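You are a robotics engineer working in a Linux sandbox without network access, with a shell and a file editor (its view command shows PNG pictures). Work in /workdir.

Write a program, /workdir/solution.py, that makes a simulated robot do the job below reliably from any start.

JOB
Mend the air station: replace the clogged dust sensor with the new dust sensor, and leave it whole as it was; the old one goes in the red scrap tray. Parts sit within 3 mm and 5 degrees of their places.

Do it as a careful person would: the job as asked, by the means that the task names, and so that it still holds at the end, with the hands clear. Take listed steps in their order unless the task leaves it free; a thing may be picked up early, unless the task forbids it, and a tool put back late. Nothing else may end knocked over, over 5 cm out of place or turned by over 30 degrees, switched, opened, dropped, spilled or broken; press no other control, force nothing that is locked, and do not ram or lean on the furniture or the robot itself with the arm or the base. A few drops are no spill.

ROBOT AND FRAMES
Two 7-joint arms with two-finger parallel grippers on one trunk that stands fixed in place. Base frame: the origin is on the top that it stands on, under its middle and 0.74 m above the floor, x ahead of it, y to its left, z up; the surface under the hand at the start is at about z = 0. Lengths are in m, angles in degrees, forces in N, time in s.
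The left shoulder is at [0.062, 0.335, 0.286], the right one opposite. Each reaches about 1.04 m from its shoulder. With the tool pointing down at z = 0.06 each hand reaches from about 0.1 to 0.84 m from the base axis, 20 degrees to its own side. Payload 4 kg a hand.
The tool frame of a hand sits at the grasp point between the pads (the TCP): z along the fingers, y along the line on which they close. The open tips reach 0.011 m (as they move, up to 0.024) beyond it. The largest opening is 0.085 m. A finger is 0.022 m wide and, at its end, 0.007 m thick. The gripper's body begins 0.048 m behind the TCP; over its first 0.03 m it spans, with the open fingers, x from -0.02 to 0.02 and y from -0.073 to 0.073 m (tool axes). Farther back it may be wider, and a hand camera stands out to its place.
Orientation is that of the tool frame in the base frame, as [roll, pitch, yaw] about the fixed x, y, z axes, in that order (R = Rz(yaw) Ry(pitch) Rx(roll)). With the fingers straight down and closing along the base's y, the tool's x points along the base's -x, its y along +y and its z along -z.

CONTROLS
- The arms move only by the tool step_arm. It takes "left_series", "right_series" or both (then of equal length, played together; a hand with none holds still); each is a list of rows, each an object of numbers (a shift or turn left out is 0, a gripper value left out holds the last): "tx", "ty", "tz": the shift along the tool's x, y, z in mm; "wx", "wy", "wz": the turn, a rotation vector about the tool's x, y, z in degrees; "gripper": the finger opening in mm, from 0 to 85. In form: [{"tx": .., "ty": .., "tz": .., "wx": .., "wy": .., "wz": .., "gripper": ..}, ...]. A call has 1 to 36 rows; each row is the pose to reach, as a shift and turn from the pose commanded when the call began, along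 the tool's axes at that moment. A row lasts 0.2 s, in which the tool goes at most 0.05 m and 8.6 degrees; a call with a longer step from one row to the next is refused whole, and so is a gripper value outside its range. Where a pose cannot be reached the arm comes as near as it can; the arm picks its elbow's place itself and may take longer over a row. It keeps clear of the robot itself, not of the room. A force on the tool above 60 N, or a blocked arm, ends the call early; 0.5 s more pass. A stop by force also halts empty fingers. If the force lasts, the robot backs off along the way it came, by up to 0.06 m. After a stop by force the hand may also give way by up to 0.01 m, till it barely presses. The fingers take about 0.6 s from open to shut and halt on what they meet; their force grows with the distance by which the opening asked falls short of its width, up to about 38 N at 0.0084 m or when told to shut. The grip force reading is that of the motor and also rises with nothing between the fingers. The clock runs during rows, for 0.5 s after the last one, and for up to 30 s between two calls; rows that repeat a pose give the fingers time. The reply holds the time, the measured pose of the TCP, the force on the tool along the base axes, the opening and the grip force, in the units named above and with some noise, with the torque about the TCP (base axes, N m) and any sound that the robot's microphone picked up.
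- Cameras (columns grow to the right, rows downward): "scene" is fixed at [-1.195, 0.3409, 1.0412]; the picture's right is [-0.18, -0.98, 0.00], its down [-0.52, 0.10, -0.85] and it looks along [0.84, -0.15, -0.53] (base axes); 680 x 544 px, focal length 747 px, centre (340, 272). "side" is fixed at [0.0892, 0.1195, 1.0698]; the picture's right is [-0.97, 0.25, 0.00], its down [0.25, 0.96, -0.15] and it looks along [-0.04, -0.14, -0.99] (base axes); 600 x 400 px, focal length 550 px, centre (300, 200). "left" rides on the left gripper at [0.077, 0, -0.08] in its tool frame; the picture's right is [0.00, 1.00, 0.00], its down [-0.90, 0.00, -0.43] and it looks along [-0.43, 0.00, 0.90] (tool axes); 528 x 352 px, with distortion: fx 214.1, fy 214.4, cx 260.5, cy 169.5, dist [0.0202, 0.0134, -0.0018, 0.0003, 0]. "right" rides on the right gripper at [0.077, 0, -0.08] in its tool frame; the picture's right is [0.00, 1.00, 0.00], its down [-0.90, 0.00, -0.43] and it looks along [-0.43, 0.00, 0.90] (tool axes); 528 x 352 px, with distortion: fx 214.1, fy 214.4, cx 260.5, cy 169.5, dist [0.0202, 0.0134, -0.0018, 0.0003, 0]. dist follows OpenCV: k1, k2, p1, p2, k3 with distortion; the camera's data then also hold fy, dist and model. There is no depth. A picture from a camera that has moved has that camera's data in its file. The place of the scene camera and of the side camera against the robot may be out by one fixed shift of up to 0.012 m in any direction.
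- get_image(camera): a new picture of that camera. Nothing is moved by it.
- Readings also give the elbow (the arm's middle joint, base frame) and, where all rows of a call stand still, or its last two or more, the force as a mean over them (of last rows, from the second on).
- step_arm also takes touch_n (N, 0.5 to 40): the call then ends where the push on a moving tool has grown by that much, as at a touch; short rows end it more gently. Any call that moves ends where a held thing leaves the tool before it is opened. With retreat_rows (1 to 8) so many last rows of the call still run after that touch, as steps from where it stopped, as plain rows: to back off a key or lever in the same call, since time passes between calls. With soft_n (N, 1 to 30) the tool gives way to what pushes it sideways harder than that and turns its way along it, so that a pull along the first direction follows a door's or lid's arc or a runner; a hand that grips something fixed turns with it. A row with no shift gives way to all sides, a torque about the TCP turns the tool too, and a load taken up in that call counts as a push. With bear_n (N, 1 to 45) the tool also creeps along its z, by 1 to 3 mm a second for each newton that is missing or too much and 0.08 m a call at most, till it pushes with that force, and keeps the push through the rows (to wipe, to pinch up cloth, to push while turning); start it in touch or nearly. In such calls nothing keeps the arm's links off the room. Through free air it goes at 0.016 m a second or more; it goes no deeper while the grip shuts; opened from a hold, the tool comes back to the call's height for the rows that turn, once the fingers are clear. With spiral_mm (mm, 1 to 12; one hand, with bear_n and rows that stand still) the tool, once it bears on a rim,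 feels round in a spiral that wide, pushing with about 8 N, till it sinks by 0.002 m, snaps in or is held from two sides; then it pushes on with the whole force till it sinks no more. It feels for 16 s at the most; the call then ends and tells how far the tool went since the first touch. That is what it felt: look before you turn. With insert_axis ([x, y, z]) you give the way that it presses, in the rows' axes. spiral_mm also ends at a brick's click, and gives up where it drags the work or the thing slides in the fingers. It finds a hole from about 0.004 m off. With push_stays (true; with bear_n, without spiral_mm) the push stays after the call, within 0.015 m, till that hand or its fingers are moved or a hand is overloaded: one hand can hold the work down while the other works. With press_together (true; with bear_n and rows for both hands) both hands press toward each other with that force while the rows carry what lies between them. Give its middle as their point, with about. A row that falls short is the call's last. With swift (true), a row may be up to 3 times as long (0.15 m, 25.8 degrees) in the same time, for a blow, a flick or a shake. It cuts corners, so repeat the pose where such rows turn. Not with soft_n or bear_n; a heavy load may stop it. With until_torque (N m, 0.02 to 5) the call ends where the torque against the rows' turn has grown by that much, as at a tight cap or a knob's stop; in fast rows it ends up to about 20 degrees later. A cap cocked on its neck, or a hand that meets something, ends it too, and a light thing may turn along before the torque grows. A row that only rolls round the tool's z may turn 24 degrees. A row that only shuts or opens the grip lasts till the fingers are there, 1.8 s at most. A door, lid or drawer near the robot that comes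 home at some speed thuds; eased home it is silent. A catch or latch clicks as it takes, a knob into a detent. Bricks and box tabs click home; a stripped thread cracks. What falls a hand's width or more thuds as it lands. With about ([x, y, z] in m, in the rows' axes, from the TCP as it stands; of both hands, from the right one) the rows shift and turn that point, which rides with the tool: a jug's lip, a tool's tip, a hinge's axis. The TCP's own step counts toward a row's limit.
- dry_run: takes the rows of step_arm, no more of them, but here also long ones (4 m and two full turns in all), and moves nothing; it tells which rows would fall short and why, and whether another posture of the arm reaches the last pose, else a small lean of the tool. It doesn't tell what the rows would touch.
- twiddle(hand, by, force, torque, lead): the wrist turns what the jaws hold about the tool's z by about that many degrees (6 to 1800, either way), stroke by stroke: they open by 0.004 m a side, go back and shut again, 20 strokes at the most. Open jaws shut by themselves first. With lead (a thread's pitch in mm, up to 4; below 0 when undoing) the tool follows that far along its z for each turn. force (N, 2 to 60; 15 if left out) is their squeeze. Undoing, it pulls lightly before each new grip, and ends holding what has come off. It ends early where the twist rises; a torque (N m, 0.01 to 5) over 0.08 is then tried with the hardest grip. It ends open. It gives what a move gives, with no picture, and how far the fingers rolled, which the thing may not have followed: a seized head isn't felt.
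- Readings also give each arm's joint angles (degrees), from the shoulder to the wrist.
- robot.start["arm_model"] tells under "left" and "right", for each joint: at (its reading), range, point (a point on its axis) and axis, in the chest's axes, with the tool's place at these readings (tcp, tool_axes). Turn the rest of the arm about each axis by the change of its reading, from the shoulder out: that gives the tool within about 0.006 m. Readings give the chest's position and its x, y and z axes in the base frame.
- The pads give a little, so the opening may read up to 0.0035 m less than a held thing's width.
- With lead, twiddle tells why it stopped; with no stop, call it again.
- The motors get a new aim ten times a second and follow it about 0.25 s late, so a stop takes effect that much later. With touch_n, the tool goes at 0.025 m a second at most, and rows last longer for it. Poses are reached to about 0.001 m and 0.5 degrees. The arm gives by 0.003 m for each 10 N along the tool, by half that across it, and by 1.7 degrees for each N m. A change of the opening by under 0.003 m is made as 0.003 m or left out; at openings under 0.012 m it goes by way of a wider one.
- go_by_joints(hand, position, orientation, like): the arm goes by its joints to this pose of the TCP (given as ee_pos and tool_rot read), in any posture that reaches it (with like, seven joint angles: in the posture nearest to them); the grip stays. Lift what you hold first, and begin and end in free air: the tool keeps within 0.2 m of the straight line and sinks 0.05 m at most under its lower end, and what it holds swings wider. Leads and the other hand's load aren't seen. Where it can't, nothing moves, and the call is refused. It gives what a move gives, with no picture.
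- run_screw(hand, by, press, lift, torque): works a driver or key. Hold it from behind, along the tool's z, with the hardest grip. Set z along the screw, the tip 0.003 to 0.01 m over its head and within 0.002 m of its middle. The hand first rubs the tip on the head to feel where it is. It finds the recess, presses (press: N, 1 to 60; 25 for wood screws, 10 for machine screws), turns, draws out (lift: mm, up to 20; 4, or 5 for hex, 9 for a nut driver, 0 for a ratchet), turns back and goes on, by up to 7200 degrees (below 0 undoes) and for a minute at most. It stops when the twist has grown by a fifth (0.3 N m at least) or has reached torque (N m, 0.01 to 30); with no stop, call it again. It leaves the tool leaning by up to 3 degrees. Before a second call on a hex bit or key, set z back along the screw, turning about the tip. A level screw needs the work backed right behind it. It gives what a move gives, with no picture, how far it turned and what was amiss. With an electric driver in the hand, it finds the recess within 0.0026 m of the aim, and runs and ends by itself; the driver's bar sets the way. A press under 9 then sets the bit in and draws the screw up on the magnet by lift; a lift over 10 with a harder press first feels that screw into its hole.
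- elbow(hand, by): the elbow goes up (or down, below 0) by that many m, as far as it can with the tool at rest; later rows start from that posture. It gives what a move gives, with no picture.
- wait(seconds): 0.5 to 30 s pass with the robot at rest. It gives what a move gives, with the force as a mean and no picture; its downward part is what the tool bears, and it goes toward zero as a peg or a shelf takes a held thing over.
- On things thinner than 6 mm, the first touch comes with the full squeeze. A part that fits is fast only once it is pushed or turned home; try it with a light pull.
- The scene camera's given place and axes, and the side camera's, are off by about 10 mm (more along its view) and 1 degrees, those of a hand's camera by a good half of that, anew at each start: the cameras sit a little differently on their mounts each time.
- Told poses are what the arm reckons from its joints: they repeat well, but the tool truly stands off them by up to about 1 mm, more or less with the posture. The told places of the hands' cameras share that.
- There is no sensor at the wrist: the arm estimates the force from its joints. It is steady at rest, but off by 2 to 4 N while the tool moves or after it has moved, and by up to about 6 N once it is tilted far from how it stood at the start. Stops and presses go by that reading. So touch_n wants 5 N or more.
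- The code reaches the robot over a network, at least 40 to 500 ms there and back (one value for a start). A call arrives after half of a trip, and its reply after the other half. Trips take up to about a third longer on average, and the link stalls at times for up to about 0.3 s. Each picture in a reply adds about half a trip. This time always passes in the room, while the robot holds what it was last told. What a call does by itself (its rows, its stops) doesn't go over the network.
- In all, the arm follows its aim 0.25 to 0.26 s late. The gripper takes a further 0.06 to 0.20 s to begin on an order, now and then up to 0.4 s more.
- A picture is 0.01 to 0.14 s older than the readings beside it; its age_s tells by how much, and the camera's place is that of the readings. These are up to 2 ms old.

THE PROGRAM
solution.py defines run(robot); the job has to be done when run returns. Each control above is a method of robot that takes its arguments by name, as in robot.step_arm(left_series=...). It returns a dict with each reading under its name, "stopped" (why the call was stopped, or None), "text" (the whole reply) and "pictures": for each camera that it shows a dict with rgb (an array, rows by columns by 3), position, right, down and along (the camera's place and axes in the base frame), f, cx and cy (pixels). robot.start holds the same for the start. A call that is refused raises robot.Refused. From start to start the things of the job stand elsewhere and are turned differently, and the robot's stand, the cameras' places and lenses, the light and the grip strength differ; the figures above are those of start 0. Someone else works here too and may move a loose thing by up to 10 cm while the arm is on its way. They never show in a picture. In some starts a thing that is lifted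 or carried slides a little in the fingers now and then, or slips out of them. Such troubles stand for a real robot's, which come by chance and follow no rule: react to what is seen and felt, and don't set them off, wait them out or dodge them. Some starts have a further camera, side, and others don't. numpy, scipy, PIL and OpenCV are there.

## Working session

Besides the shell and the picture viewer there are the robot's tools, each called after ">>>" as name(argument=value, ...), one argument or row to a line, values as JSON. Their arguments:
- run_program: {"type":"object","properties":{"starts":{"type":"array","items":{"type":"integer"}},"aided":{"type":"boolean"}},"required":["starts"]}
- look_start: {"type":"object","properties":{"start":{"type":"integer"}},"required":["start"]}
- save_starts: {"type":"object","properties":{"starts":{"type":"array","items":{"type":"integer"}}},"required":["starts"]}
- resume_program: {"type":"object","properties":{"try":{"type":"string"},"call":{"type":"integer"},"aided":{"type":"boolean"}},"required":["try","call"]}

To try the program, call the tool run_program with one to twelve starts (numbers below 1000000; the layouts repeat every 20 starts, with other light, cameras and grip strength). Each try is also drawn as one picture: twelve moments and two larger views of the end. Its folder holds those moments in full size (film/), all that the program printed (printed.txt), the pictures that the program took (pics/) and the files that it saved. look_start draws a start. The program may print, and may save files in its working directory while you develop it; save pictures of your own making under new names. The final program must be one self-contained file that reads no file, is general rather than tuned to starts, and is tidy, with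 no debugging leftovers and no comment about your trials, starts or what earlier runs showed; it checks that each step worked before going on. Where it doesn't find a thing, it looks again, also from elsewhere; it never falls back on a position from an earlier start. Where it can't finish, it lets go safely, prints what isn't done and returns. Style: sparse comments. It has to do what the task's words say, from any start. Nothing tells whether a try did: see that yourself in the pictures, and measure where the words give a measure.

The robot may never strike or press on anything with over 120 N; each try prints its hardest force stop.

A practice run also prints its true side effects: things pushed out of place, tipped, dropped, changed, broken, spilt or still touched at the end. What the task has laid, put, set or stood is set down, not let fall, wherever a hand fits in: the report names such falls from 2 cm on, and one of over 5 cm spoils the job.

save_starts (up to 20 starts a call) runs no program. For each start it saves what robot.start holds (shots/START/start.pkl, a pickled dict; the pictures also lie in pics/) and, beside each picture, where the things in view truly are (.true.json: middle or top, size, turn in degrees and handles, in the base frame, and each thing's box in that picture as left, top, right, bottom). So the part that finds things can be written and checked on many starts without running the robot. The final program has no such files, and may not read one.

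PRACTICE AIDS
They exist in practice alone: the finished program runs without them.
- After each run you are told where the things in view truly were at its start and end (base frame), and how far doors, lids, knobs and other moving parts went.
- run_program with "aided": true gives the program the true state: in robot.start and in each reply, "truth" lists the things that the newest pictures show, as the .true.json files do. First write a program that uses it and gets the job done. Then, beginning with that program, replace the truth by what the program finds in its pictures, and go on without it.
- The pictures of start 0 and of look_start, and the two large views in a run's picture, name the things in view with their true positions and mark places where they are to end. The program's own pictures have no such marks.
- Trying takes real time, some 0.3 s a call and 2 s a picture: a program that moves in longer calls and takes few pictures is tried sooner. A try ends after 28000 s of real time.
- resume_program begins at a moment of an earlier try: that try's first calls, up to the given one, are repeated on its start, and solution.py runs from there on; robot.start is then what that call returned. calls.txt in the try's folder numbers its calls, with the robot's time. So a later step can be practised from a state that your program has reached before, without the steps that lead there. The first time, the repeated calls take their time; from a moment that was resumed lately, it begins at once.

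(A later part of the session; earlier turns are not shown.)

>>> run_program(
  starts=[31453,31454,31455,31456,31457,31458,31459,31460,31461,31462],
)

```text
start 31453: the program ran to its end; ended at 415 s after 235 calls; force stops 0; side effects: none; picture: runs/056_start31453/film.png
truly, at the start (base frame, m): air station base middle [0.376, 0.01, 0.024], turned -71.0 degrees; new dust sensor middle [0.177, -0.161, 0.011], turned -159.0 degrees; air station hood middle [0.376, 0.01, 0.032], turned -71.0 degrees; red scrap tray top [0.39, -0.17, 0.004], turned 48.0 degrees; orange power switch middle [0.436, 0.279, 0.089], slid to 0.0 (shut 0.0, open 0.016); blue patch lead middle [0.33, 0.188, 0.003]; scrap tray middle [0.39, -0.17, 0.011], turned 48.0 degrees; patch chart middle [0.637, 0.365, 0.187], turned -90.0 degrees; blue plug middle [0.352, 0.315, 0.006], turned 0.0 degrees; green patch lead middle [0.24, 0.188, 0.003]; blue plug middle [0.308, 0.315, 0.006], turned 0.0 degrees; green plug middle [0.262, 0.315, 0.006], turned 0.0 degrees; green plug middle [0.218, 0.315, 0.006], turned 0.0 degrees; yellow plug middle [0.352, 0.416, 0.006], turned -180.0 degrees; yellow plug middle [0.308, 0.416, 0.006], turned -180.0 degrees; red plug middle [0.262, 0.416, 0.006], turned -180.0 degrees
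truly, at the end (base frame, m): air station base middle [0.376, 0.01, 0.024], turned -71.0 degrees; new dust sensor middle [0.376, 0.009, 0.026], turned -71.0 degrees; air station hood middle [0.376, 0.01, 0.032], turned -71.0 degrees; clogged dust sensor middle [0.39, -0.17, 0.015], turned -72.0 degrees; red scrap tray top [0.39, -0.17, 0.004], turned 48.0 degrees; blue patch lead middle [0.33, 0.188, 0.003]; scrap tray middle [0.39, -0.17, 0.011], turned 48.0 degrees; orange power switch middle [0.436, 0.279, 0.089], slid to 0.0 (shut 0.0, open 0.016); green patch lead middle [0.24, 0.188, 0.003]; blue plug middle [0.352, 0.315, 0.006], turned 0.0 degrees; blue plug middle [0.308, 0.315, 0.006], turned 0.0 degrees; green plug middle [0.262, 0.315, 0.006], turned 0.0 degrees; green plug middle [0.218, 0.315, 0.006], turned 0.0 degrees; patch chart middle [0.637, 0.365, 0.187], turned -90.0 degrees; yellow plug middle [0.352, 0.416, 0.006], turned -180.0 degrees; yellow plug middle [0.308, 0.416, 0.006], turned -180.0 degrees
truly, parts that move: orange power switch slides from 0 (shut) to 16 (open) mm: 0 at the start, 0 to 0 on the way, 0 at the end
The air station is mended.

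start 31454: the program ran to its end; ended at 426 s after 242 calls; force stops 0; side effects: none; picture: runs/056_start31454/film.png
truly, at the start (base frame, m): air station base middle [0.317, -0.043, 0.024], turned -87.0 degrees; new dust sensor middle [0.237, -0.222, 0.011], turned -75.0 degrees; air station hood middle [0.317, -0.043, 0.032], turned -87.0 degrees; red scrap tray top [0.44, -0.112, 0.004], turned -90.0 degrees; scrap tray middle [0.44, -0.112, 0.011], turned -90.0 degrees; orange power switch middle [0.436, 0.279, 0.089], slid to 0.0 (shut 0.0, open 0.016); patch chart middle [0.637, 0.365, 0.187], turned -90.0 degrees; blue patch lead middle [0.33, 0.188, 0.003]
truly, at the end (base frame, m): air station base middle [0.316, -0.043, 0.024], turned -87.0 degrees; new dust sensor middle [0.316, -0.043, 0.026], turned -87.0 degrees; air station hood middle [0.316, -0.043, 0.032], turned -87.0 degrees; clogged dust sensor middle [0.441, -0.113, 0.015], turned -30.0 degrees; red scrap tray top [0.44, -0.112, 0.004], turned -90.0 degrees; scrap tray middle [0.44, -0.112, 0.011], turned -90.0 degrees; blue patch lead middle [0.33, 0.188, 0.003]; green patch lead middle [0.24, 0.188, 0.003]; orange power switch middle [0.436, 0.279, 0.089], slid to 0.0 (shut 0.0, open 0.016); blue plug middle [0.352, 0.314, 0.006], turned 0.0 degrees; blue plug middle [0.308, 0.314, 0.006], turned 0.0 degrees; green plug middle [0.262, 0.314, 0.006], turned 0.0 degrees; green plug middle [0.218, 0.314, 0.006], turned 0.0 degrees
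truly, parts that move: orange power switch slides from 0 (shut) to 16 (open) mm: 0 at the start, 0 to 0 on the way, 0 at the end
The air station is mended.

start 31455: the program ran to its end; ended at 386 s after 221 calls; force stops 0; side effects: none; picture: runs/056_start31455/film.png
truly, at the start (base frame, m): air station base middle [0.21, 0.144, 0.024], turned -135.0 degrees; new dust sensor middle [0.166, -0.013, 0.011], turned 122.0 degrees; air station hood middle [0.21, 0.144, 0.032], turned -135.0 degrees; red scrap tray top [0.257, -0.054, 0.004], turned 66.0 degrees; scrap tray middle [0.257, -0.054, 0.011], turned 66.0 degrees; orange power switch middle [0.541, 0.207, 0.089], slid to 0.0 (shut 0.0, open 0.016); blue patch lead middle [0.402, 0.218, 0.003]; red plug middle [0.483, 0.458, 0.006], turned 135.0 degrees; green plug middle [0.412, 0.386, 0.006], turned -45.0 degrees; red plug middle [0.514, 0.427, 0.006], turned 135.0 degrees; green plug middle [0.443, 0.355, 0.006], turned -45.0 degrees; yellow plug middle [0.547, 0.394, 0.006], turned 135.0 degrees; blue plug middle [0.476, 0.323, 0.006], turned -45.0 degrees; green patch lead middle [0.338, 0.282, 0.003]; yellow plug middle [0.578, 0.363, 0.006], turned 135.0 degrees; blue plug middle [0.507, 0.292, 0.006], turned -45.0 degrees
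truly, at the end (base frame, m): air station base middle [0.21, 0.144, 0.024], turned -135.0 degrees; new dust sensor middle [0.21, 0.144, 0.026], turned 45.0 degrees; air station hood middle [0.21, 0.144, 0.032], turned -135.0 degrees; clogged dust sensor middle [0.257, -0.054, 0.015], turned -174.0 degrees; red scrap tray top [0.257, -0.054, 0.004], turned 66.0 degrees; green patch lead middle [0.338, 0.282, 0.003]; green plug middle [0.412, 0.386, 0.006], turned -45.0 degrees; green plug middle [0.443, 0.355, 0.006], turned -45.0 degrees; blue plug middle [0.476, 0.323, 0.006], turned -45.0 degrees; blue patch lead middle [0.402, 0.218, 0.003]; blue plug middle [0.507, 0.292, 0.006], turned -45.0 degrees; orange power switch middle [0.541, 0.207, 0.089], slid to 0.0 (shut 0.0, open 0.016); red plug middle [0.483, 0.458, 0.006], turned 135.0 degrees; red plug middle [0.514, 0.427, 0.006], turned 135.0 degrees; yellow plug middle [0.547, 0.394, 0.006], turned 135.0 degrees; scrap tray middle [0.257, -0.054, 0.011], turned 66.0 degrees
truly, parts that move: orange power switch slides from 0 (shut) to 16 (open) mm: 0 at the start, 0 to 0 on the way, 0 at the end
The air station is mended.

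start 31456: the program ran to its end; ended at 330 s after 204 calls; force stops 0; side effects: none; picture: runs/056_start31456/film.png
truly, at the start (base frame, m): air station base middle [0.277, -0.009, 0.024], turned -97.0 degrees; new dust sensor middle [0.407, 0.05, 0.011], turned -42.0 degrees; air station hood middle [0.277, -0.009, 0.032], turned -97.0 degrees; red scrap tray top [0.427, -0.162, 0.004], turned -42.0 degrees; orange power switch middle [0.436, 0.279, 0.089], slid to 0.0 (shut 0.0, open 0.016); scrap tray middle [0.427, -0.162, 0.011], turned -42.0 degrees; blue patch lead middle [0.33, 0.188, 0.003]; patch chart middle [0.637, 0.365, 0.187], turned -90.0 degrees; blue plug middle [0.352, 0.315, 0.006], turned 0.0 degrees; green patch lead middle [0.24, 0.188, 0.003]; blue plug middle [0.308, 0.315, 0.006], turned 0.0 degrees; green plug middle [0.262, 0.315, 0.006], turned 0.0 degrees; green plug middle [0.218, 0.315, 0.006], turned 0.0 degrees; yellow plug middle [0.352, 0.416, 0.006], turned -180.0 degrees; yellow plug middle [0.308, 0.416, 0.006], turned -180.0 degrees
truly, at the end (base frame, m): air station base middle [0.277, -0.008, 0.024], turned -97.0 degrees; new dust sensor middle [0.276, -0.009, 0.026], turned -97.0 degrees; air station hood middle [0.277, -0.008, 0.032], turned -97.0 degrees; clogged dust sensor middle [0.427, -0.162, 0.015], turned -102.0 degrees; red scrap tray top [0.427, -0.162, 0.004], turned -42.0 degrees; blue patch lead middle [0.33, 0.188, 0.003]; green patch lead middle [0.24, 0.188, 0.003]; scrap tray middle [0.427, -0.162, 0.011], turned -42.0 degrees; orange power switch middle [0.436, 0.279, 0.089], slid to 0.0 (shut 0.0, open 0.016); blue plug middle [0.308, 0.315, 0.006], turned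 0.0 degrees; green plug middle [0.262, 0.315, 0.006], turned 0.0 degrees; blue plug middle [0.352, 0.315, 0.006], turned 0.0 degrees; green plug middle [0.218, 0.315, 0.006], turned 0.0 degrees; orange t-shirt middle [0.078, -0.514, 0.026], its own corners (two of the hem, then the upper outer ends) [[0.06, -0.506, 0.001], [0.094, -0.565, 0.001], [0.116, -0.601, 0.005], [0.012, -0.441, 0.001]], the middle of its top edge [0.079, -0.629, 0.001], 24% lying open; yellow plug middle [0.308, 0.416, 0.006], turned -180.0 degrees; red plug middle [0.262, 0.416, 0.006], turned -180.0 degrees
truly, parts that move: orange power switch slides from 0 (shut) to 16 (open) mm: 0 at the start, 0 to 0 on the way, 0 at the end
The air station is mended.

start 31457: the program ran to its end; ended at 383 s after 207 calls; force stops 0; side effects: none; picture: runs/056_start31457/film.png
truly, at the start (base frame, m): air station base middle [0.185, 0.116, 0.024], turned -111.0 degrees; new dust sensor middle [0.143, -0.057, 0.011], turned -155.0 degrees; air station hood middle [0.185, 0.116, 0.032], turned -111.0 degrees; red scrap tray top [0.308, 0.03, 0.004], turned 3.0 degrees; red plug middle [0.483, 0.458, 0.006], turned 135.0 degrees; red plug middle [0.515, 0.427, 0.006], turned 135.0 degrees; yellow plug middle [0.547, 0.394, 0.006], turned 135.0 degrees; yellow plug middle [0.578, 0.363, 0.006], turned 135.0 degrees; green plug middle [0.412, 0.386, 0.006], turned -45.0 degrees; green plug middle [0.443, 0.355, 0.006], turned -45.0 degrees; blue plug middle [0.476, 0.323, 0.006], turned -45.0 degrees; blue plug middle [0.507, 0.292, 0.006], turned -45.0 degrees; scrap tray middle [0.308, 0.03, 0.011], turned 3.0 degrees; orange power switch middle [0.541, 0.207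, 0.089], slid to 0.0 (shut 0.0, open 0.016); green patch lead middle [0.338, 0.281, 0.003]; blue patch lead middle [0.402, 0.218, 0.003]
truly, at the end (base frame, m): air station base middle [0.187, 0.116, 0.024], turned -111.0 degrees; new dust sensor middle [0.186, 0.116, 0.026], turned -111.0 degrees; air station hood middle [0.187, 0.116, 0.032], turned -111.0 degrees; clogged dust sensor middle [0.308, 0.029, 0.015], turned -116.0 degrees; red scrap tray top [0.308, 0.03, 0.004], turned 3.0 degrees; orange t-shirt middle [-0.273, -0.1, 0.026], its own corners (two of the hem, then the upper outer ends) [[-0.28, -0.082, 0.001], [-0.297, -0.148, 0.001], [-0.308, -0.189, 0.005], [-0.268, -0.002, 0.001]], the middle of its top edge [-0.354, -0.182, 0.001], 24% lying open; scrap tray middle [0.308, 0.03, 0.011], turned 3.0 degrees; green patch lead middle [0.338, 0.281, 0.003]; blue patch lead middle [0.402, 0.218, 0.003]; orange power switch middle [0.541, 0.207, 0.089], slid to 0.0 (shut 0.0, open 0.016); green plug middle [0.443, 0.355, 0.006], turned -45.0 degrees; green plug middle [0.412, 0.386, 0.006], turned -45.0 degrees; blue plug middle [0.476, 0.323, 0.006], turned -45.0 degrees; blue plug middle [0.507, 0.292, 0.006], turned -45.0 degrees; folded orange t-shirt middle [-0.467, -0.318, 0.031], turned -134.0 degrees; folded orange t-shirt middle [-0.457, -0.322, 0.01], turned -136.0 degrees
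truly, parts that move: orange power switch slides from 0 (shut) to 16 (open) mm: 0 at the start, 0 to 0 on the way, 0 at the end
The air station is mended.

start 31458: the program ran to its end; ended at 421 s after 276 calls; force stops 0; side effects: none; picture: runs/056_start31458/film.png
truly, at the start (base frame, m): air station base middle [0.333, 0.069, 0.024], turned -164.0 degrees; new dust sensor middle [0.082, 0.068, 0.011], turned 143.0 degrees; air station hood middle [0.333, 0.069, 0.032], turned -164.0 degrees; red scrap tray top [0.221, -0.057, 0.004], turned 155.0 degrees; orange power switch middle [0.576, 0.242, 0.089], slid to 0.0 (shut 0.0, open 0.016); blue patch lead middle [0.437, 0.253, 0.003]; blue plug middle [0.511, 0.358, 0.006], turned -45.0 degrees; green patch lead middle [0.374, 0.317, 0.003]; blue plug middle [0.542, 0.327, 0.006], turned -45.0 degrees; green plug middle [0.478, 0.391, 0.006], turned -45.0 degrees; green plug middle [0.447, 0.422, 0.006], turned -45.0 degrees; yellow plug middle [0.582, 0.429, 0.006], turned 135.0 degrees; yellow plug middle [0.613, 0.398, 0.006], turned 135.0 degrees; red plug middle [0.55, 0.462, 0.006], turned 135.0 degrees; red plug middle [0.519, 0.493, 0.006], turned 135.0 degrees; patch chart middle [0.78, 0.161, 0.187], turned -135.0 degrees
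truly, at the end (base frame, m): air station base middle [0.333, 0.069, 0.024], turned -164.0 degrees; new dust sensor middle [0.333, 0.068, 0.026], turned 16.0 degrees; air station hood middle [0.333, 0.069, 0.032], turned -164.0 degrees; clogged dust sensor middle [0.221, -0.057, 0.015], turned -144.0 degrees; red scrap tray top [0.221, -0.057, 0.004], turned 156.0 degrees; orange t-shirt middle [-0.238, -0.065, 0.026], its own corners (two of the hem, then the upper outer ends) [[-0.245, -0.047, 0.001], [-0.262, -0.112, 0.001], [-0.272, -0.153, 0.005], [-0.233, 0.034, 0.001]], the middle of its top edge [-0.319, -0.146, 0.001], 24% lying open; blue patch lead middle [0.437, 0.253, 0.003]; scrap tray middle [0.221, -0.057, 0.011], turned 156.0 degrees; green patch lead middle [0.374, 0.317, 0.003]; orange power switch middle [0.576, 0.242, 0.089], slid to 0.0 (shut 0.0, open 0.016); blue plug middle [0.542, 0.327, 0.006], turned -45.0 degrees; blue plug middle [0.511, 0.358, 0.006], turned -45.0 degrees; green plug middle [0.478, 0.391, 0.006], turned -45.0 degrees; green plug middle [0.447, 0.422, 0.006], turned -45.0 degrees; folded orange t-shirt middle [-0.431, -0.282, 0.031], turned -134.0 degrees; folded orange t-shirt middle [-0.421, -0.287, 0.01], turned -136.0 degrees
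truly, parts that move: orange power switch slides from 0 (shut) to 16 (open) mm: 0 at the start, 0 to 0 on the way, 0 at the end
The air station is mended.

start 31459: the program ran to its end; ended at 608 s after 340 calls; force stops 0; side effects: none; picture: runs/056_start31459/film.png
truly, at the start (base frame, m): air station base middle [0.22, 0.111, 0.024], turned -126.0 degrees; new dust sensor middle [0.135, 0.011, 0.011], turned -101.0 degrees; air station hood middle [0.22, 0.111, 0.032], turned -126.0 degrees; red scrap tray top [0.33, 0.04, 0.004], turned 42.0 degrees; red plug middle [0.515, 0.427, 0.006], turned 135.0 degrees; yellow plug middle [0.547, 0.394, 0.006], turned 135.0 degrees; red plug middle [0.483, 0.458, 0.006], turned 135.0 degrees; orange power switch middle [0.541, 0.207, 0.089], slid to 0.0 (shut 0.0, open 0.016); yellow plug middle [0.578, 0.363, 0.006], turned 135.0 degrees; green plug middle [0.443, 0.355, 0.006], turned -45.0 degrees; blue plug middle [0.476, 0.323, 0.006], turned -45.0 degrees; green plug middle [0.412, 0.386, 0.006], turned -45.0 degrees; blue plug middle [0.507, 0.292, 0.006], turned -45.0 degrees; scrap tray middle [0.33, 0.04, 0.011], turned 42.0 degrees; green patch lead middle [0.338, 0.281, 0.003]; blue patch lead middle [0.402, 0.218, 0.003]
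truly, at the end (base frame, m): air station base middle [0.22, 0.111, 0.024], turned -126.0 degrees; new dust sensor middle [0.22, 0.111, 0.026], turned -126.0 degrees; air station hood middle [0.22, 0.111, 0.032], turned -126.0 degrees; clogged dust sensor middle [0.329, 0.039, 0.015], turned -78.0 degrees; red scrap tray top [0.33, 0.04, 0.004], turned 42.0 degrees; green plug middle [0.443, 0.355, 0.006], turned -45.0 degrees; blue plug middle [0.476, 0.323, 0.006], turned -45.0 degrees; orange power switch middle [0.541, 0.207, 0.089], slid to 0.0 (shut 0.0, open 0.016); green plug middle [0.412, 0.386, 0.006], turned -45.0 degrees; blue plug middle [0.507, 0.292, 0.006], turned -45.0 degrees; green patch lead middle [0.338, 0.281, 0.003]; red plug middle [0.515, 0.427, 0.006], turned 135.0 degrees; yellow plug middle [0.547, 0.394, 0.006], turned 135.0 degrees; blue patch lead middle [0.402, 0.218, 0.003]; red plug middle [0.483, 0.458, 0.006], turned 135.0 degrees; yellow plug middle [0.578, 0.363, 0.006], turned 135.0 degrees
truly, parts that move: orange power switch slides from 0 (shut) to 16 (open) mm: 0 at the start, 0 to 0 on the way, 0 at the end
Trouble: the new sensor left the fingers.
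Trouble: the new sensor left the fingers.
The air station is mended.

start 31460: the program ran to its end; ended at 419 s after 273 calls; force stops 0; side effects: none; picture: runs/056_start31460/film.png
truly, at the start (base frame, m): air station base middle [0.125, 0.154, 0.024], turned -109.0 degrees; new dust sensor middle [0.074, -0.073, 0.011], turned 53.0 degrees; air station hood middle [0.125, 0.154, 0.032], turned -109.0 degrees; red scrap tray top [0.192, -0.022, 0.004], turned -148.0 degrees; red plug middle [0.413, 0.458, 0.006], turned 135.0 degrees; red plug middle [0.444, 0.427, 0.006], turned 135.0 degrees; orange power switch middle [0.47, 0.207, 0.089], slid to 0.0 (shut 0.0, open 0.016); yellow plug middle [0.476, 0.394, 0.006], turned 135.0 degrees; green plug middle [0.341, 0.386, 0.006], turned -45.0 degrees; green plug middle [0.372, 0.355, 0.006], turned -45.0 degrees; yellow plug middle [0.507, 0.363, 0.006], turned 135.0 degrees; blue plug middle [0.405, 0.323, 0.006], turned -45.0 degrees; blue plug middle [0.436, 0.292, 0.006], turned -45.0 degrees; scrap tray middle [0.192, -0.022, 0.011], turned -148.0 degrees; patch chart middle [0.674, 0.126, 0.187], turned -135.0 degrees; blue patch lead middle [0.331, 0.218, 0.003]
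truly, at the end (base frame, m): air station base middle [0.125, 0.154, 0.024], turned -109.0 degrees; new dust sensor middle [0.125, 0.155, 0.026], turned 71.0 degrees; clamp bar middle [0.126, 0.155, 0.042], turned -109.0 degrees; air station hood middle [0.125, 0.154, 0.032], turned -109.0 degrees; clogged dust sensor middle [0.192, -0.022, 0.015], turned -87.0 degrees; red scrap tray top [0.192, -0.022, 0.004], turned -148.0 degrees; green patch lead middle [0.268, 0.282, 0.003]; blue patch lead middle [0.331, 0.218, 0.003]; scrap tray middle [0.192, -0.022, 0.011], turned -148.0 degrees; patch chart middle [0.674, 0.126, 0.187], turned -135.0 degrees
truly, parts that move: orange power switch slides from 0 (shut) to 16 (open) mm: 0 at the start, 0 to 0 on the way, 0 at the end
The air station is mended.

start 31461: the program ran to its end; ended at 322 s after 217 calls; force stops 0; side effects: none; picture: runs/056_start31461/film.png
truly, at the start (base frame, m): air station base middle [0.144, 0.157, 0.024], turned 161.0 degrees; new dust sensor middle [0.086, -0.063, 0.011], turned -28.0 degrees; air station hood middle [0.144, 0.157, 0.032], turned 161.0 degrees; red scrap tray top [0.221, -0.006, 0.004], turned -126.0 degrees; red plug middle [0.448, 0.493, 0.006], turned 135.0 degrees; red plug middle [0.479, 0.462, 0.006], turned 135.0 degrees; yellow plug middle [0.512, 0.429, 0.006], turned 135.0 degrees; green plug middle [0.377, 0.422, 0.006], turned -45.0 degrees; orange power switch middle [0.506, 0.242, 0.089], slid to 0.0 (shut 0.0, open 0.016); green plug middle [0.408, 0.391, 0.006], turned -45.0 degrees; yellow plug middle [0.543, 0.398, 0.006], turned 135.0 degrees; scrap tray middle [0.221, -0.006, 0.011], turned -126.0 degrees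; blue plug middle [0.44, 0.358, 0.006], turned -45.0 degrees; blue plug middle [0.471, 0.327, 0.006], turned -45.0 degrees; blue patch lead middle [0.366, 0.253, 0.003]; patch chart middle [0.709, 0.161, 0.187], turned -135.0 degrees
truly, at the end (base frame, m): air station base middle [0.143, 0.157, 0.024], turned 161.0 degrees; new dust sensor middle [0.144, 0.157, 0.026], turned -19.0 degrees; air station hood middle [0.143, 0.157, 0.032], turned 161.0 degrees; clogged dust sensor middle [0.22, -0.005, 0.015], turned 144.0 degrees; red scrap tray top [0.221, -0.006, 0.004], turned -125.0 degrees; green plug middle [0.377, 0.422, 0.006], turned -45.0 degrees; red plug middle [0.448, 0.493, 0.006], turned 135.0 degrees; green plug middle [0.408, 0.391, 0.006], turned -45.0 degrees; red plug middle [0.479, 0.462, 0.006], turned 135.0 degrees; blue plug middle [0.44, 0.358, 0.006], turned -45.0 degrees; yellow plug middle [0.512, 0.429, 0.006], turned 135.0 degrees; green patch lead middle [0.303, 0.317, 0.003]; scrap tray middle [0.221, -0.006, 0.011], turned -125.0 degrees; blue plug middle [0.471, 0.327, 0.006], turned -45.0 degrees; yellow plug middle [0.543, 0.398, 0.006], turned 135.0 degrees; blue patch lead middle [0.366, 0.253, 0.003]
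truly, parts that move: orange power switch slides from 0 (shut) to 16 (open) mm: 0 at the start, 0 to 0 on the way, 0 at the end
The air station is mended.

start 31462: the program ran to its end; ended at 329 s after 217 calls; force stops 0; side effects: none; picture: runs/056_start31462/film.png
truly, at the start (base frame, m): air station base middle [0.255, 0.097, 0.024], turned -137.0 degrees; new dust sensor middle [0.156, -0.061, 0.011], turned -62.0 degrees; air station hood middle [0.255, 0.097, 0.032], turned -137.0 degrees; red scrap tray top [0.303, -0.037, 0.004], turned -135.0 degrees; orange power switch middle [0.576, 0.242, 0.089], slid to 0.0 (shut 0.0, open 0.016); blue patch lead middle [0.437, 0.253, 0.003]; blue plug middle [0.542, 0.327, 0.006], turned -45.0 degrees; blue plug middle [0.511, 0.358, 0.006], turned -45.0 degrees; green patch lead middle [0.374, 0.317, 0.003]; green plug middle [0.478, 0.391, 0.006], turned -45.0 degrees; green plug middle [0.447, 0.422, 0.006], turned -45.0 degrees; scrap tray middle [0.303, -0.037, 0.011], turned -135.0 degrees; yellow plug middle [0.613, 0.398, 0.006], turned 135.0 degrees; yellow plug middle [0.582, 0.429, 0.006], turned 135.0 degrees; red plug middle [0.55, 0.462, 0.006], turned 135.0 degrees; red plug middle [0.519, 0.493, 0.006], turned 135.0 degrees
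truly, at the end (base frame, m): air station base middle [0.255, 0.097, 0.024], turned -137.0 degrees; new dust sensor middle [0.256, 0.098, 0.026], turned -137.0 degrees; air station hood middle [0.255, 0.097, 0.032], turned -137.0 degrees; clogged dust sensor middle [0.304, -0.037, 0.015], turned 165.0 degrees; red scrap tray top [0.303, -0.037, 0.004], turned -135.0 degrees; green patch lead middle [0.374, 0.317, 0.003]; blue patch lead middle [0.437, 0.253, 0.003]; scrap tray middle [0.303, -0.037, 0.011], turned -135.0 degrees; green plug middle [0.447, 0.422, 0.006], turned -45.0 degrees; green plug middle [0.478, 0.391, 0.006], turned -45.0 degrees; blue plug middle [0.511, 0.358, 0.006], turned -45.0 degrees; blue plug middle [0.542, 0.327, 0.006], turned -45.0 degrees; orange power switch middle [0.576, 0.242, 0.089], slid to 0.0 (shut 0.0, open 0.016); red plug middle [0.519, 0.493, 0.006], turned 135.0 degrees; red plug middle [0.55, 0.462, 0.006], turned 135.0 degrees; yellow plug middle [0.582, 0.429, 0.006], turned 135.0 degrees
truly, parts that move: orange power switch slides from 0 (shut) to 16 (open) mm: 0 at the start, 0 to 0 on the way, 0 at the end
The air station is mended.
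```

>>> run_program(
  starts=[31463,31464,31465,31466,31467,31468,31469,31470,31471,31472],
)

```text
start 31463: the program ran to its end; ended at 368 s after 242 calls; force stops 0; side effects: none; picture: runs/057_start31463/film.png
truly, at the start (base frame, m): air station base middle [0.254, -0.02, 0.024], turned -83.0 degrees; new dust sensor middle [0.16, -0.143, 0.011], turned -76.0 degrees; air station hood middle [0.254, -0.02, 0.032], turned -83.0 degrees; red scrap tray top [0.417, -0.066, 0.004], turned -9.0 degrees; orange power switch middle [0.436, 0.279, 0.089], slid to 0.0 (shut 0.0, open 0.016); scrap tray middle [0.417, -0.066, 0.011], turned -9.0 degrees; patch chart middle [0.637, 0.365, 0.187], turned -90.0 degrees; blue patch lead middle [0.33, 0.188, 0.003]; blue plug middle [0.352, 0.315, 0.006], turned 0.0 degrees; green patch lead middle [0.24, 0.188, 0.003]; blue plug middle [0.308, 0.315, 0.006], turned 0.0 degrees
truly, at the end (base frame, m): air station base middle [0.254, -0.021, 0.024], turned -83.0 degrees; new dust sensor middle [0.254, -0.021, 0.026], turned -83.0 degrees; air station hood middle [0.254, -0.021, 0.032], turned -84.0 degrees; clogged dust sensor middle [0.417, -0.065, 0.015], turned -69.0 degrees; red scrap tray top [0.417, -0.066, 0.004], turned -9.0 degrees; scrap tray middle [0.417, -0.066, 0.011], turned -9.0 degrees; blue patch lead middle [0.33, 0.188, 0.003]; green patch lead middle [0.24, 0.188, 0.003]; orange power switch middle [0.436, 0.279, 0.089], slid to 0.0 (shut 0.0, open 0.016); green plug middle [0.262, 0.315, 0.006], turned 0.0 degrees; blue plug middle [0.308, 0.315, 0.006], turned 0.0 degrees; green plug middle [0.218, 0.315, 0.006], turned 0.0 degrees; blue plug middle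 [0.352, 0.315, 0.006], turned 0.0 degrees; red plug middle [0.262, 0.416, 0.006], turned -180.0 degrees
truly, parts that move: orange power switch slides from 0 (shut) to 16 (open) mm: 0 at the start, 0 to 0 on the way, 0 at the end
The air station is mended.

start 31464: the program ran to its end; ended at 360 s after 197 calls; force stops 0; side effects: none; picture: runs/057_start31464/film.png
truly, at the start (base frame, m): air station base middle [0.206, -0.05, 0.024], turned -90.0 degrees; new dust sensor middle [0.47, -0.129, 0.011], turned 94.0 degrees; air station hood middle [0.206, -0.05, 0.032], turned -90.0 degrees; red scrap tray top [0.352, -0.006, 0.004], turned -11.0 degrees; orange power switch middle [0.436, 0.279, 0.089], slid to 0.0 (shut 0.0, open 0.016); blue patch lead middle [0.33, 0.188, 0.003]; scrap tray middle [0.352, -0.006, 0.011], turned -11.0 degrees; patch chart middle [0.637, 0.365, 0.187], turned -90.0 degrees; blue plug middle [0.352, 0.315, 0.006], turned 0.0 degrees; green patch lead middle [0.24, 0.188, 0.003]; blue plug middle [0.308, 0.315, 0.006], turned 0.0 degrees; green plug middle [0.262, 0.315, 0.006], turned 0.0 degrees; green plug middle [0.218, 0.315, 0.006], turned 0.0 degrees; yellow plug middle [0.352, 0.416, 0.006], turned -180.0 degrees
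truly, at the end (base frame, m): air station base middle [0.206, -0.049, 0.024], turned -90.0 degrees; new dust sensor middle [0.206, -0.049, 0.026], turned 90.0 degrees; air station hood middle [0.206, -0.049, 0.032], turned -90.0 degrees; clogged dust sensor middle [0.353, -0.006, 0.015], turned -101.0 degrees; red scrap tray top [0.352, -0.006, 0.004], turned -11.0 degrees; scrap tray middle [0.352, -0.006, 0.011], turned -11.0 degrees; green patch lead middle [0.24, 0.188, 0.003]; blue patch lead middle [0.33, 0.188, 0.003]; orange power switch middle [0.436, 0.279, 0.089], slid to 0.0 (shut 0.0, open 0.016); green plug middle [0.218, 0.315, 0.006], turned 0.0 degrees; green plug middle [0.262, 0.315, 0.006], turned 0.0 degrees; blue plug middle [0.308, 0.315, 0.006], turned 0.0 degrees; blue plug middle [0.352, 0.315, 0.006], turned 0.0 degrees
truly, parts that move: orange power switch slides from 0 (shut) to 16 (open) mm: 0 at the start, 0 to 0 on the way, 0 at the end
The air station is mended.

start 31465: the program ran to its end; ended at 343 s after 207 calls; force stops 0; side effects: none; picture: runs/057_start31465/film.png
truly, at the start (base frame, m): air station base middle [0.209, 0.119, 0.024], turned -163.0 degrees; new dust sensor middle [0.137, -0.061, 0.011], turned -73.0 degrees; air station hood middle [0.209, 0.119, 0.032], turned -163.0 degrees; red scrap tray top [0.303, -0.037, 0.004], turned -135.0 degrees; orange power switch middle [0.576, 0.242, 0.089], slid to 0.0 (shut 0.0, open 0.016); green plug middle [0.478, 0.391, 0.006], turned -45.0 degrees; blue plug middle [0.511, 0.358, 0.006], turned -45.0 degrees; green plug middle [0.447, 0.422, 0.006], turned -45.0 degrees; blue plug middle [0.542, 0.327, 0.006], turned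 -45.0 degrees; red plug middle [0.55, 0.462, 0.006], turned 135.0 degrees; yellow plug middle [0.582, 0.429, 0.006], turned 135.0 degrees; red plug middle [0.519, 0.493, 0.006], turned 135.0 degrees; yellow plug middle [0.613, 0.398, 0.006], turned 135.0 degrees; green patch lead middle [0.374, 0.317, 0.003]; blue patch lead middle [0.437, 0.253, 0.003]; scrap tray middle [0.303, -0.037, 0.011], turned -135.0 degrees
truly, at the end (base frame, m): air station base middle [0.209, 0.12, 0.024], turned -164.0 degrees; new dust sensor middle [0.209, 0.12, 0.026], turned -163.0 degrees; air station hood middle [0.209, 0.12, 0.032], turned -163.0 degrees; clogged dust sensor middle [0.302, -0.037, 0.015], turned 165.0 degrees; red scrap tray top [0.303, -0.037, 0.004], turned -135.0 degrees; green patch lead middle [0.374, 0.317, 0.003]; blue patch lead middle [0.437, 0.253, 0.003]; green plug middle [0.447, 0.422, 0.006], turned -45.0 degrees; orange power switch middle [0.576, 0.242, 0.089], slid to 0.0 (shut 0.0, open 0.016); blue plug middle [0.542, 0.327, 0.006], turned -45.0 degrees; scrap tray middle [0.303, -0.037, 0.011], turned -135.0 degrees
truly, parts that move: orange power switch slides from 0 (shut) to 16 (open) mm: 0 at the start, 0 to 0 on the way, 0 at the end
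The air station is mended.

start 31466: the program ran to its end; ended at 394 s after 203 calls; force stops 0; side effects: none; picture: runs/057_start31466/film.png
truly, at the start (base frame, m): air station base middle [0.206, 0.011, 0.024], turned -105.0 degrees; new dust sensor middle [0.428, -0.037, 0.011], turned 20.0 degrees; air station hood middle [0.206, 0.011, 0.032], turned -105.0 degrees; red scrap tray top [0.375, -0.147, 0.004], turned 170.0 degrees; orange power switch middle [0.436, 0.279, 0.089], slid to 0.0 (shut 0.0, open 0.016); blue patch lead middle [0.33, 0.188, 0.003]; patch chart middle [0.637, 0.365, 0.187], turned -90.0 degrees; scrap tray middle [0.375, -0.147, 0.011], turned 170.0 degrees; blue plug middle [0.352, 0.315, 0.006], turned 0.0 degrees; green patch lead middle [0.24, 0.188, 0.003]; blue plug middle [0.308, 0.315, 0.006], turned 0.0 degrees; green plug middle [0.262, 0.315, 0.006], turned 0.0 degrees; green plug middle [0.218, 0.315, 0.006], turned 0.0 degrees; yellow plug middle [0.352, 0.416, 0.006], turned -180.0 degrees; yellow plug middle [0.308, 0.416, 0.006], turned -180.0 degrees
truly, at the end (base frame, m): air station base middle [0.206, 0.01, 0.024], turned -105.0 degrees; new dust sensor middle [0.206, 0.01, 0.026], turned -105.0 degrees; air station hood middle [0.206, 0.01, 0.032], turned -105.0 degrees; clogged dust sensor middle [0.376, -0.148, 0.015], turned -100.0 degrees; red scrap tray top [0.375, -0.147, 0.004], turned 170.0 degrees; green patch lead middle [0.24, 0.188, 0.003]; blue patch lead middle [0.33, 0.188, 0.003]; scrap tray middle [0.375, -0.147, 0.011], turned 170.0 degrees; green plug middle [0.218, 0.315, 0.006], turned 0.0 degrees; green plug middle [0.262, 0.315, 0.006], turned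 0.0 degrees; orange power switch middle [0.436, 0.279, 0.089], slid to 0.0 (shut 0.0, open 0.016); blue plug middle [0.308, 0.315, 0.006], turned 0.0 degrees; blue plug middle [0.352, 0.315, 0.006], turned 0.0 degrees; orange t-shirt middle [0.078, -0.514, 0.026], its own corners (two of the hem, then the upper outer ends) [[0.06, -0.506, 0.001], [0.094, -0.565, 0.001], [0.116, -0.601, 0.005], [0.012, -0.441, 0.001]], the middle of its top edge [0.079, -0.629, 0.001], 24% lying open; red plug middle [0.218, 0.416, 0.006], turned -180.0 degrees; red plug middle [0.262, 0.416, 0.006], turned -180.0 degrees
truly, parts that move: orange power switch slides from 0 (shut) to 16 (open) mm: 0 at the start, 0 to 0 on the way, 0 at the end
The air station is mended.

start 31467: the program ran to its end; ended at 322 s after 218 calls; force stops 0; side effects: none; picture: runs/057_start31467/film.png
truly, at the start (base frame, m): air station base middle [0.272, 0.11, 0.024], turned -139.0 degrees; new dust sensor middle [0.223, -0.042, 0.011], turned -48.0 degrees; air station hood middle [0.272, 0.11, 0.032], turned -139.0 degrees; red scrap tray top [0.341, 0.018, 0.004], turned 125.0 degrees; scrap tray middle [0.341, 0.018, 0.011], turned 125.0 degrees; orange power switch middle [0.576, 0.242, 0.089], slid to 0.0 (shut 0.0, open 0.016); red plug middle [0.55, 0.462, 0.006], turned 135.0 degrees; yellow plug middle [0.582, 0.429, 0.006], turned 135.0 degrees; green plug middle [0.478, 0.391, 0.006], turned -45.0 degrees; blue plug middle [0.511, 0.358, 0.006], turned -45.0 degrees; red plug middle [0.519, 0.493, 0.006], turned 135.0 degrees; yellow plug middle [0.613, 0.398, 0.006], turned 135.0 degrees; green plug middle [0.447, 0.422, 0.006], turned -45.0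 degrees; blue plug middle [0.542, 0.327, 0.006], turned -45.0 degrees; green patch lead middle [0.374, 0.317, 0.003]; blue patch lead middle [0.437, 0.253, 0.003]
truly, at the end (base frame, m): air station base middle [0.272, 0.111, 0.024], turned -139.0 degrees; new dust sensor middle [0.273, 0.111, 0.026], turned -139.0 degrees; air station hood middle [0.272, 0.111, 0.032], turned -139.0 degrees; clogged dust sensor middle [0.342, 0.019, 0.015], turned -145.0 degrees; red scrap tray top [0.341, 0.018, 0.004], turned 125.0 degrees; green patch lead middle [0.374, 0.317, 0.003]; blue patch lead middle [0.437, 0.253, 0.003]; green plug middle [0.478, 0.391, 0.006], turned -45.0 degrees; green plug middle [0.447, 0.422, 0.006], turned -45.0 degrees; blue plug middle [0.511, 0.358, 0.006], turned -45.0 degrees; scrap tray middle [0.341, 0.018, 0.011], turned 125.0 degrees; orange power switch middle [0.576, 0.242, 0.089], slid to 0.0 (shut 0.0, open 0.016); blue plug middle [0.542, 0.327, 0.006], turned -45.0 degrees; red plug middle [0.55, 0.462, 0.006], turned 135.0 degrees; red plug middle [0.519, 0.493, 0.006], turned 135.0 degrees; yellow plug middle [0.582, 0.429, 0.006], turned 135.0 degrees
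truly, parts that move: orange power switch slides from 0 (shut) to 16 (open) mm: 0 at the start, 0 to 0 on the way, 0 at the end
The air station is mended.

start 31468: the program ran to its end; ended at 352 s after 225 calls; force stops 0; side effects: none; picture: runs/057_start31468/film.png
truly, at the start (base frame, m): air station base middle [0.212, -0.072, 0.024], turned -114.0 degrees; new dust sensor middle [0.308, 0.051, 0.011], turned 174.0 degrees; air station hood middle [0.212, -0.072, 0.032], turned -114.0 degrees; red scrap tray top [0.371, -0.191, 0.004], turned -121.0 degrees; orange power switch middle [0.436, 0.279, 0.089], slid to 0.0 (shut 0.0, open 0.016); scrap tray middle [0.371, -0.191, 0.011], turned -121.0 degrees; blue patch lead middle [0.33, 0.188, 0.003]; green patch lead middle [0.24, 0.188, 0.003]; blue plug middle [0.352, 0.315, 0.006], turned 0.0 degrees; blue plug middle [0.308, 0.315, 0.006], turned 0.0 degrees; green plug middle [0.262, 0.315, 0.006], turned 0.0 degrees; green plug middle [0.218, 0.315, 0.006], turned 0.0 degrees; patch chart middle [0.637, 0.365, 0.187], turned -90.0 degrees
truly, at the end (base frame, m): air station base middle [0.211, -0.072, 0.024], turned -114.0 degrees; new dust sensor middle [0.212, -0.073, 0.026], turned 66.0 degrees; air station hood middle [0.211, -0.072, 0.032], turned -114.0 degrees; clogged dust sensor middle [0.371, -0.191, 0.015], turned -61.0 degrees; red scrap tray top [0.371, -0.191, 0.004], turned -121.0 degrees; scrap tray middle [0.371, -0.191, 0.011], turned -121.0 degrees; green patch lead middle [0.24, 0.188, 0.003]; blue patch lead middle [0.33, 0.188, 0.003]; orange t-shirt middle [0.078, -0.514, 0.026], its own corners (two of the hem, then the upper outer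 ends) [[0.06, -0.506, 0.001], [0.094, -0.565, 0.001], [0.116, -0.601, 0.005], [0.012, -0.441, 0.001]], the middle of its top edge [0.079, -0.629, 0.001], 24% lying open; orange power switch middle [0.436, 0.279, 0.089], slid to 0.0 (shut 0.0, open 0.016); green plug middle [0.262, 0.315, 0.006], turned 0.0 degrees; green plug middle [0.218, 0.315, 0.006], turned 0.0 degrees; blue plug middle [0.308, 0.315, 0.006], turned 0.0 degrees; blue plug middle [0.352, 0.315, 0.006], turned 0.0 degrees
truly, parts that move: orange power switch slides from 0 (shut) to 16 (open) mm: 0 at the start, 0 to 0 on the way, 0 at the end
The air station is mended.

start 31469: the program ran to its end; ended at 393 s after 240 calls; force stops 0; side effects: none; picture: runs/057_start31469/film.png
truly, at the start (base frame, m): air station base middle [0.237, 0.192, 0.024], turned -161.0 degrees; new dust sensor middle [0.053, 0.126, 0.011], turned 100.0 degrees; air station hood middle [0.237, 0.192, 0.032], turned -161.0 degrees; red scrap tray top [0.2, 0.016, 0.004], turned 157.0 degrees; red plug middle [0.479, 0.533, 0.006], turned 135.0 degrees; red plug middle [0.448, 0.564, 0.006], turned 135.0 degrees; yellow plug middle [0.512, 0.5, 0.006], turned 135.0 degrees; orange power switch middle [0.506, 0.313, 0.089], slid to 0.0 (shut 0.0, open 0.016); green plug middle [0.408, 0.461, 0.006], turned -45.0 degrees; green plug middle [0.377, 0.492, 0.006], turned -45.0 degrees; yellow plug middle [0.543, 0.469, 0.006], turned 135.0 degrees; blue plug middle [0.44, 0.429, 0.006], turned -45.0 degrees; blue plug middle [0.471, 0.398, 0.006], turned -45.0 degrees; scrap tray middle [0.2, 0.016, 0.011], turned 157.0 degrees; green patch lead middle [0.303, 0.388, 0.003]; blue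 patch lead middle [0.366, 0.324, 0.003]
truly, at the end (base frame, m): air station base middle [0.237, 0.191, 0.024], turned -161.0 degrees; new dust sensor middle [0.238, 0.192, 0.026], turned 19.0 degrees; air station hood middle [0.237, 0.191, 0.032], turned -161.0 degrees; clogged dust sensor middle [0.2, 0.016, 0.015], turned -143.0 degrees; red scrap tray top [0.2, 0.016, 0.004], turned 157.0 degrees; orange power switch middle [0.506, 0.313, 0.089], slid to 0.0 (shut 0.0, open 0.016); scrap tray middle [0.2, 0.016, 0.011], turned 157.0 degrees; green patch lead middle [0.303, 0.388, 0.003]; blue patch lead middle [0.366, 0.324, 0.003]; patch chart middle [0.709, 0.231, 0.187], turned -135.0 degrees
truly, parts that move: orange power switch slides from 0 (shut) to 16 (open) mm: 0 at the start, 0 to 0 on the way, 0 at the end
The air station is mended.

start 31470: the program ran to its end; ended at 341 s after 210 calls; force stops 0; side effects: none; picture: runs/057_start31470/film.png
truly, at the start (base frame, m): air station base middle [0.316, 0.093, 0.024], turned -104.0 degrees; new dust sensor middle [0.147, 0.201, 0.011], turned -88.0 degrees; air station hood middle [0.316, 0.093, 0.032], turned -104.0 degrees; red scrap tray top [0.237, -0.059, 0.004], turned 70.0 degrees; red plug middle [0.55, 0.462, 0.006], turned 135.0 degrees; red plug middle [0.519, 0.493, 0.006], turned 135.0 degrees; yellow plug middle [0.582, 0.429, 0.006], turned 135.0 degrees; green plug middle [0.478, 0.391, 0.006], turned -45.0 degrees; green plug middle [0.447, 0.422, 0.006], turned -45.0 degrees; blue plug middle [0.511, 0.358, 0.006], turned -45.0 degrees; orange power switch middle [0.576, 0.242, 0.089], slid to 0.0 (shut 0.0, open 0.016); yellow plug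 middle [0.613, 0.398, 0.006], turned 135.0 degrees; blue plug middle [0.542, 0.327, 0.006], turned -45.0 degrees; green patch lead middle [0.374, 0.317, 0.003]; blue patch lead middle [0.437, 0.253, 0.003]; scrap tray middle [0.237, -0.059, 0.011], turned 70.0 degrees
truly, at the end (base frame, m): air station base middle [0.316, 0.093, 0.024], turned -104.0 degrees; new dust sensor middle [0.316, 0.093, 0.026], turned -104.0 degrees; air station hood middle [0.316, 0.093, 0.032], turned -104.0 degrees; clogged dust sensor middle [0.236, -0.058, 0.015], turned -49.0 degrees; red scrap tray top [0.237, -0.059, 0.004], turned 70.0 degrees; orange power switch middle [0.576, 0.242, 0.089], slid to 0.0 (shut 0.0, open 0.016); scrap tray middle [0.237, -0.059, 0.011], turned 70.0 degrees; green plug middle [0.478, 0.391, 0.006], turned -45.0 degrees; blue plug middle [0.511, 0.358, 0.006], turned -45.0 degrees; green patch lead middle [0.374, 0.317, 0.003]; blue patch lead middle [0.437, 0.253, 0.003]; green plug middle [0.447, 0.422, 0.006], turned -45.0 degrees; blue plug middle [0.542, 0.327, 0.006], turned -45.0 degrees; red plug middle [0.55, 0.462, 0.006], turned 135.0 degrees; yellow plug middle [0.582, 0.429, 0.006], turned 135.0 degrees; red plug middle [0.519, 0.493, 0.006], turned 135.0 degrees
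truly, parts that move: orange power switch slides from 0 (shut) to 16 (open) mm: 0 at the start, 0 to 0 on the way, 0 at the end
The air station is mended.

start 31471: the program ran to its end; ended at 302 s after 208 calls; force stops 0; side effects: none; picture: runs/057_start31471/film.png
truly, at the start (base frame, m): air station base middle [0.238, -0.12, 0.024], turned -68.0 degrees; new dust sensor middle [0.273, 0.059, 0.011], turned 122.0 degrees; air station hood middle [0.238, -0.12, 0.032], turned -68.0 degrees; red scrap tray top [0.386, -0.203, 0.004], turned 3.0 degrees; orange power switch middle [0.436, 0.279, 0.089], slid to 0.0 (shut 0.0, open 0.016); patch chart middle [0.637, 0.365, 0.187], turned -90.0 degrees; scrap tray middle [0.386, -0.203, 0.011], turned 3.0 degrees; blue patch lead middle [0.33, 0.188, 0.003]; orange t-shirt middle [0.078, -0.514, 0.026], its own corners (two of the hem, then the upper outer ends) [[0.06, -0.506, 0.001], [0.094, -0.565, 0.001], [0.116, -0.601, 0.005], [0.012, -0.441, 0.001]], the middle of its top edge [0.079, -0.629, 0.001], 24% lying open; blue plug middle [0.352, 0.315, 0.006], turned 0.0 degrees; green patch lead middle [0.24, 0.188, 0.003]
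truly, at the end (base frame, m): air station base middle [0.238, -0.12, 0.024], turned -69.0 degrees; new dust sensor middle [0.238, -0.12, 0.026], turned 111.0 degrees; air station hood middle [0.238, -0.12, 0.032], turned -69.0 degrees; clogged dust sensor middle [0.386, -0.202, 0.015], turned -87.0 degrees; red scrap tray top [0.386, -0.203, 0.004], turned 3.0 degrees; orange power switch middle [0.436, 0.279, 0.089], slid to 0.0 (shut 0.0, open 0.016); blue patch lead middle [0.33, 0.188, 0.003]; scrap tray middle [0.386, -0.203, 0.011], turned 3.0 degrees; green patch lead middle [0.24, 0.188, 0.003]; blue plug middle [0.352, 0.315, 0.006], turned 0.0 degrees; blue plug middle [0.308, 0.315, 0.006], turned 0.0 degrees; green plug middle [0.262, 0.315, 0.006], turned 0.0 degrees; green plug middle [0.218, 0.315, 0.006], turned 0.0 degrees; patch chart middle [0.637, 0.365, 0.187], turned -90.0 degrees; yellow plug middle [0.352, 0.416, 0.006], turned -180.0 degrees; yellow plug middle [0.308, 0.416, 0.006], turned -180.0 degrees
truly, parts that move: orange power switch slides from 0 (shut) to 16 (open) mm: 0 at the start, 0 to 0 on the way, 0 at the end
The air station is mended.

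start 31472: the program ran to its end; ended at 333 s after 221 calls; force stops 0; side effects: none; picture: runs/057_start31472/film.png
truly, at the start (base frame, m): air station base middle [0.193, 0.137, 0.024], turned -180.0 degrees; new dust sensor middle [0.319, 0.032, 0.011], turned -124.0 degrees; air station hood middle [0.193, 0.137, 0.032], turned -180.0 degrees; red scrap tray top [0.257, -0.055, 0.004], turned 28.0 degrees; green plug middle [0.447, 0.422, 0.006], turned -45.0 degrees; green plug middle [0.478, 0.391, 0.006], turned -45.0 degrees; red plug middle [0.519, 0.493, 0.006], turned 135.0 degrees; red plug middle [0.55, 0.462, 0.006], turned 135.0 degrees; blue plug middle [0.511, 0.358, 0.006], turned -45.0 degrees; green patch lead middle [0.374, 0.317, 0.003]; yellow plug middle [0.582, 0.429, 0.006], turned 135.0 degrees; blue plug middle [0.542, 0.327, 0.006], turned -45.0 degrees; orange power switch middle [0.576, 0.242, 0.089], slid to 0.0 (shut 0.0, open 0.016); yellow plug middle [0.613, 0.398, 0.006], turned 135.0 degrees; scrap tray middle [0.257, -0.055, 0.011], turned 28.0 degrees; blue patch lead middle [0.437, 0.253, 0.003]
truly, at the end (base frame, m): air station base middle [0.193, 0.137, 0.024], turned -180.0 degrees; new dust sensor middle [0.193, 0.137, 0.026], turned -179.0 degrees; air station hood middle [0.193, 0.137, 0.032], turned -179.0 degrees; clogged dust sensor middle [0.258, -0.055, 0.015], turned 148.0 degrees; red scrap tray top [0.257, -0.055, 0.004], turned 28.0 degrees; green patch lead middle [0.374, 0.317, 0.003]; green plug middle [0.447, 0.422, 0.006], turned -45.0 degrees; green plug middle [0.478, 0.391, 0.006], turned -45.0 degrees; blue patch lead middle [0.437, 0.253, 0.003]; scrap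 tray middle [0.257, -0.055, 0.011], turned 28.0 degrees; orange power switch middle [0.576, 0.242, 0.089], slid to 0.0 (shut 0.0, open 0.016)
truly, parts that move: orange power switch slides from 0 (shut) to 16 (open) mm: 0 at the start, 0 to 0 on the way, 0 at the end
The air station is mended.
```

```bash
cd /workdir && export OMP_NUM_THREADS=1 OPENBLAS_NUM_THREADS=1; cat dev/barsheet.py; python dev/barsheet.py 056 && cp /tmp/bars.png /tmp/bars56.png; python dev/barsheet.py 057 && cp /tmp/bars.png /tmp/bars57.png; md5sum solution.py /tmp/final_v3.py runs/057_start31472/solution.py
```

```text
import glob,sys,numpy as np
from PIL import Image,ImageDraw
runs=sorted(glob.glob('runs/%s_start*'%sys.argv[1])); W,H=250,200
o=Image.new('RGB',(5*W,H*((len(runs)+4)//5)))
for k,r in enumerate(runs):
    best=None
    for f in sorted(glob.glob(r+'/pics/*.png'))[-11:-5]:
        a=np.asarray(Image.open(f).convert('RGB')).astype(int)
        m=(a[...,0]>150)&(a[...,0]-a[...,2]>90)&(a[...,1]>.42*a[...,0]); b=(a[...,2]-a[...,0]>70)
        m[:60]=False; b[:60]=False; m[:,:170]=m[:,350:]=False
        s=m.sum()
        if s>500: best=(f,np.argwhere(m).mean(0))
    f,(y,x)=best
    im=Image.open(f).convert('RGB').crop((x-100,y-80,x+100,y+80)).resize((W,H),Image.LANCZOS)
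    ImageDraw.Draw(im).text((3,3),r[-5:]+' '+f.split('/')[-1],fill=(255,255,0)); o.paste(im,(k%5*W,k//5*H))
o.save('/tmp/bars.png')
69a11fe3fc81e74501bbb4437f2c4f63  solution.py
69a11fe3fc81e74501bbb4437f2c4f63  /tmp/final_v3.py
69a11fe3fc81e74501bbb4437f2c4f63  runs/057_start31472/solution.py
```

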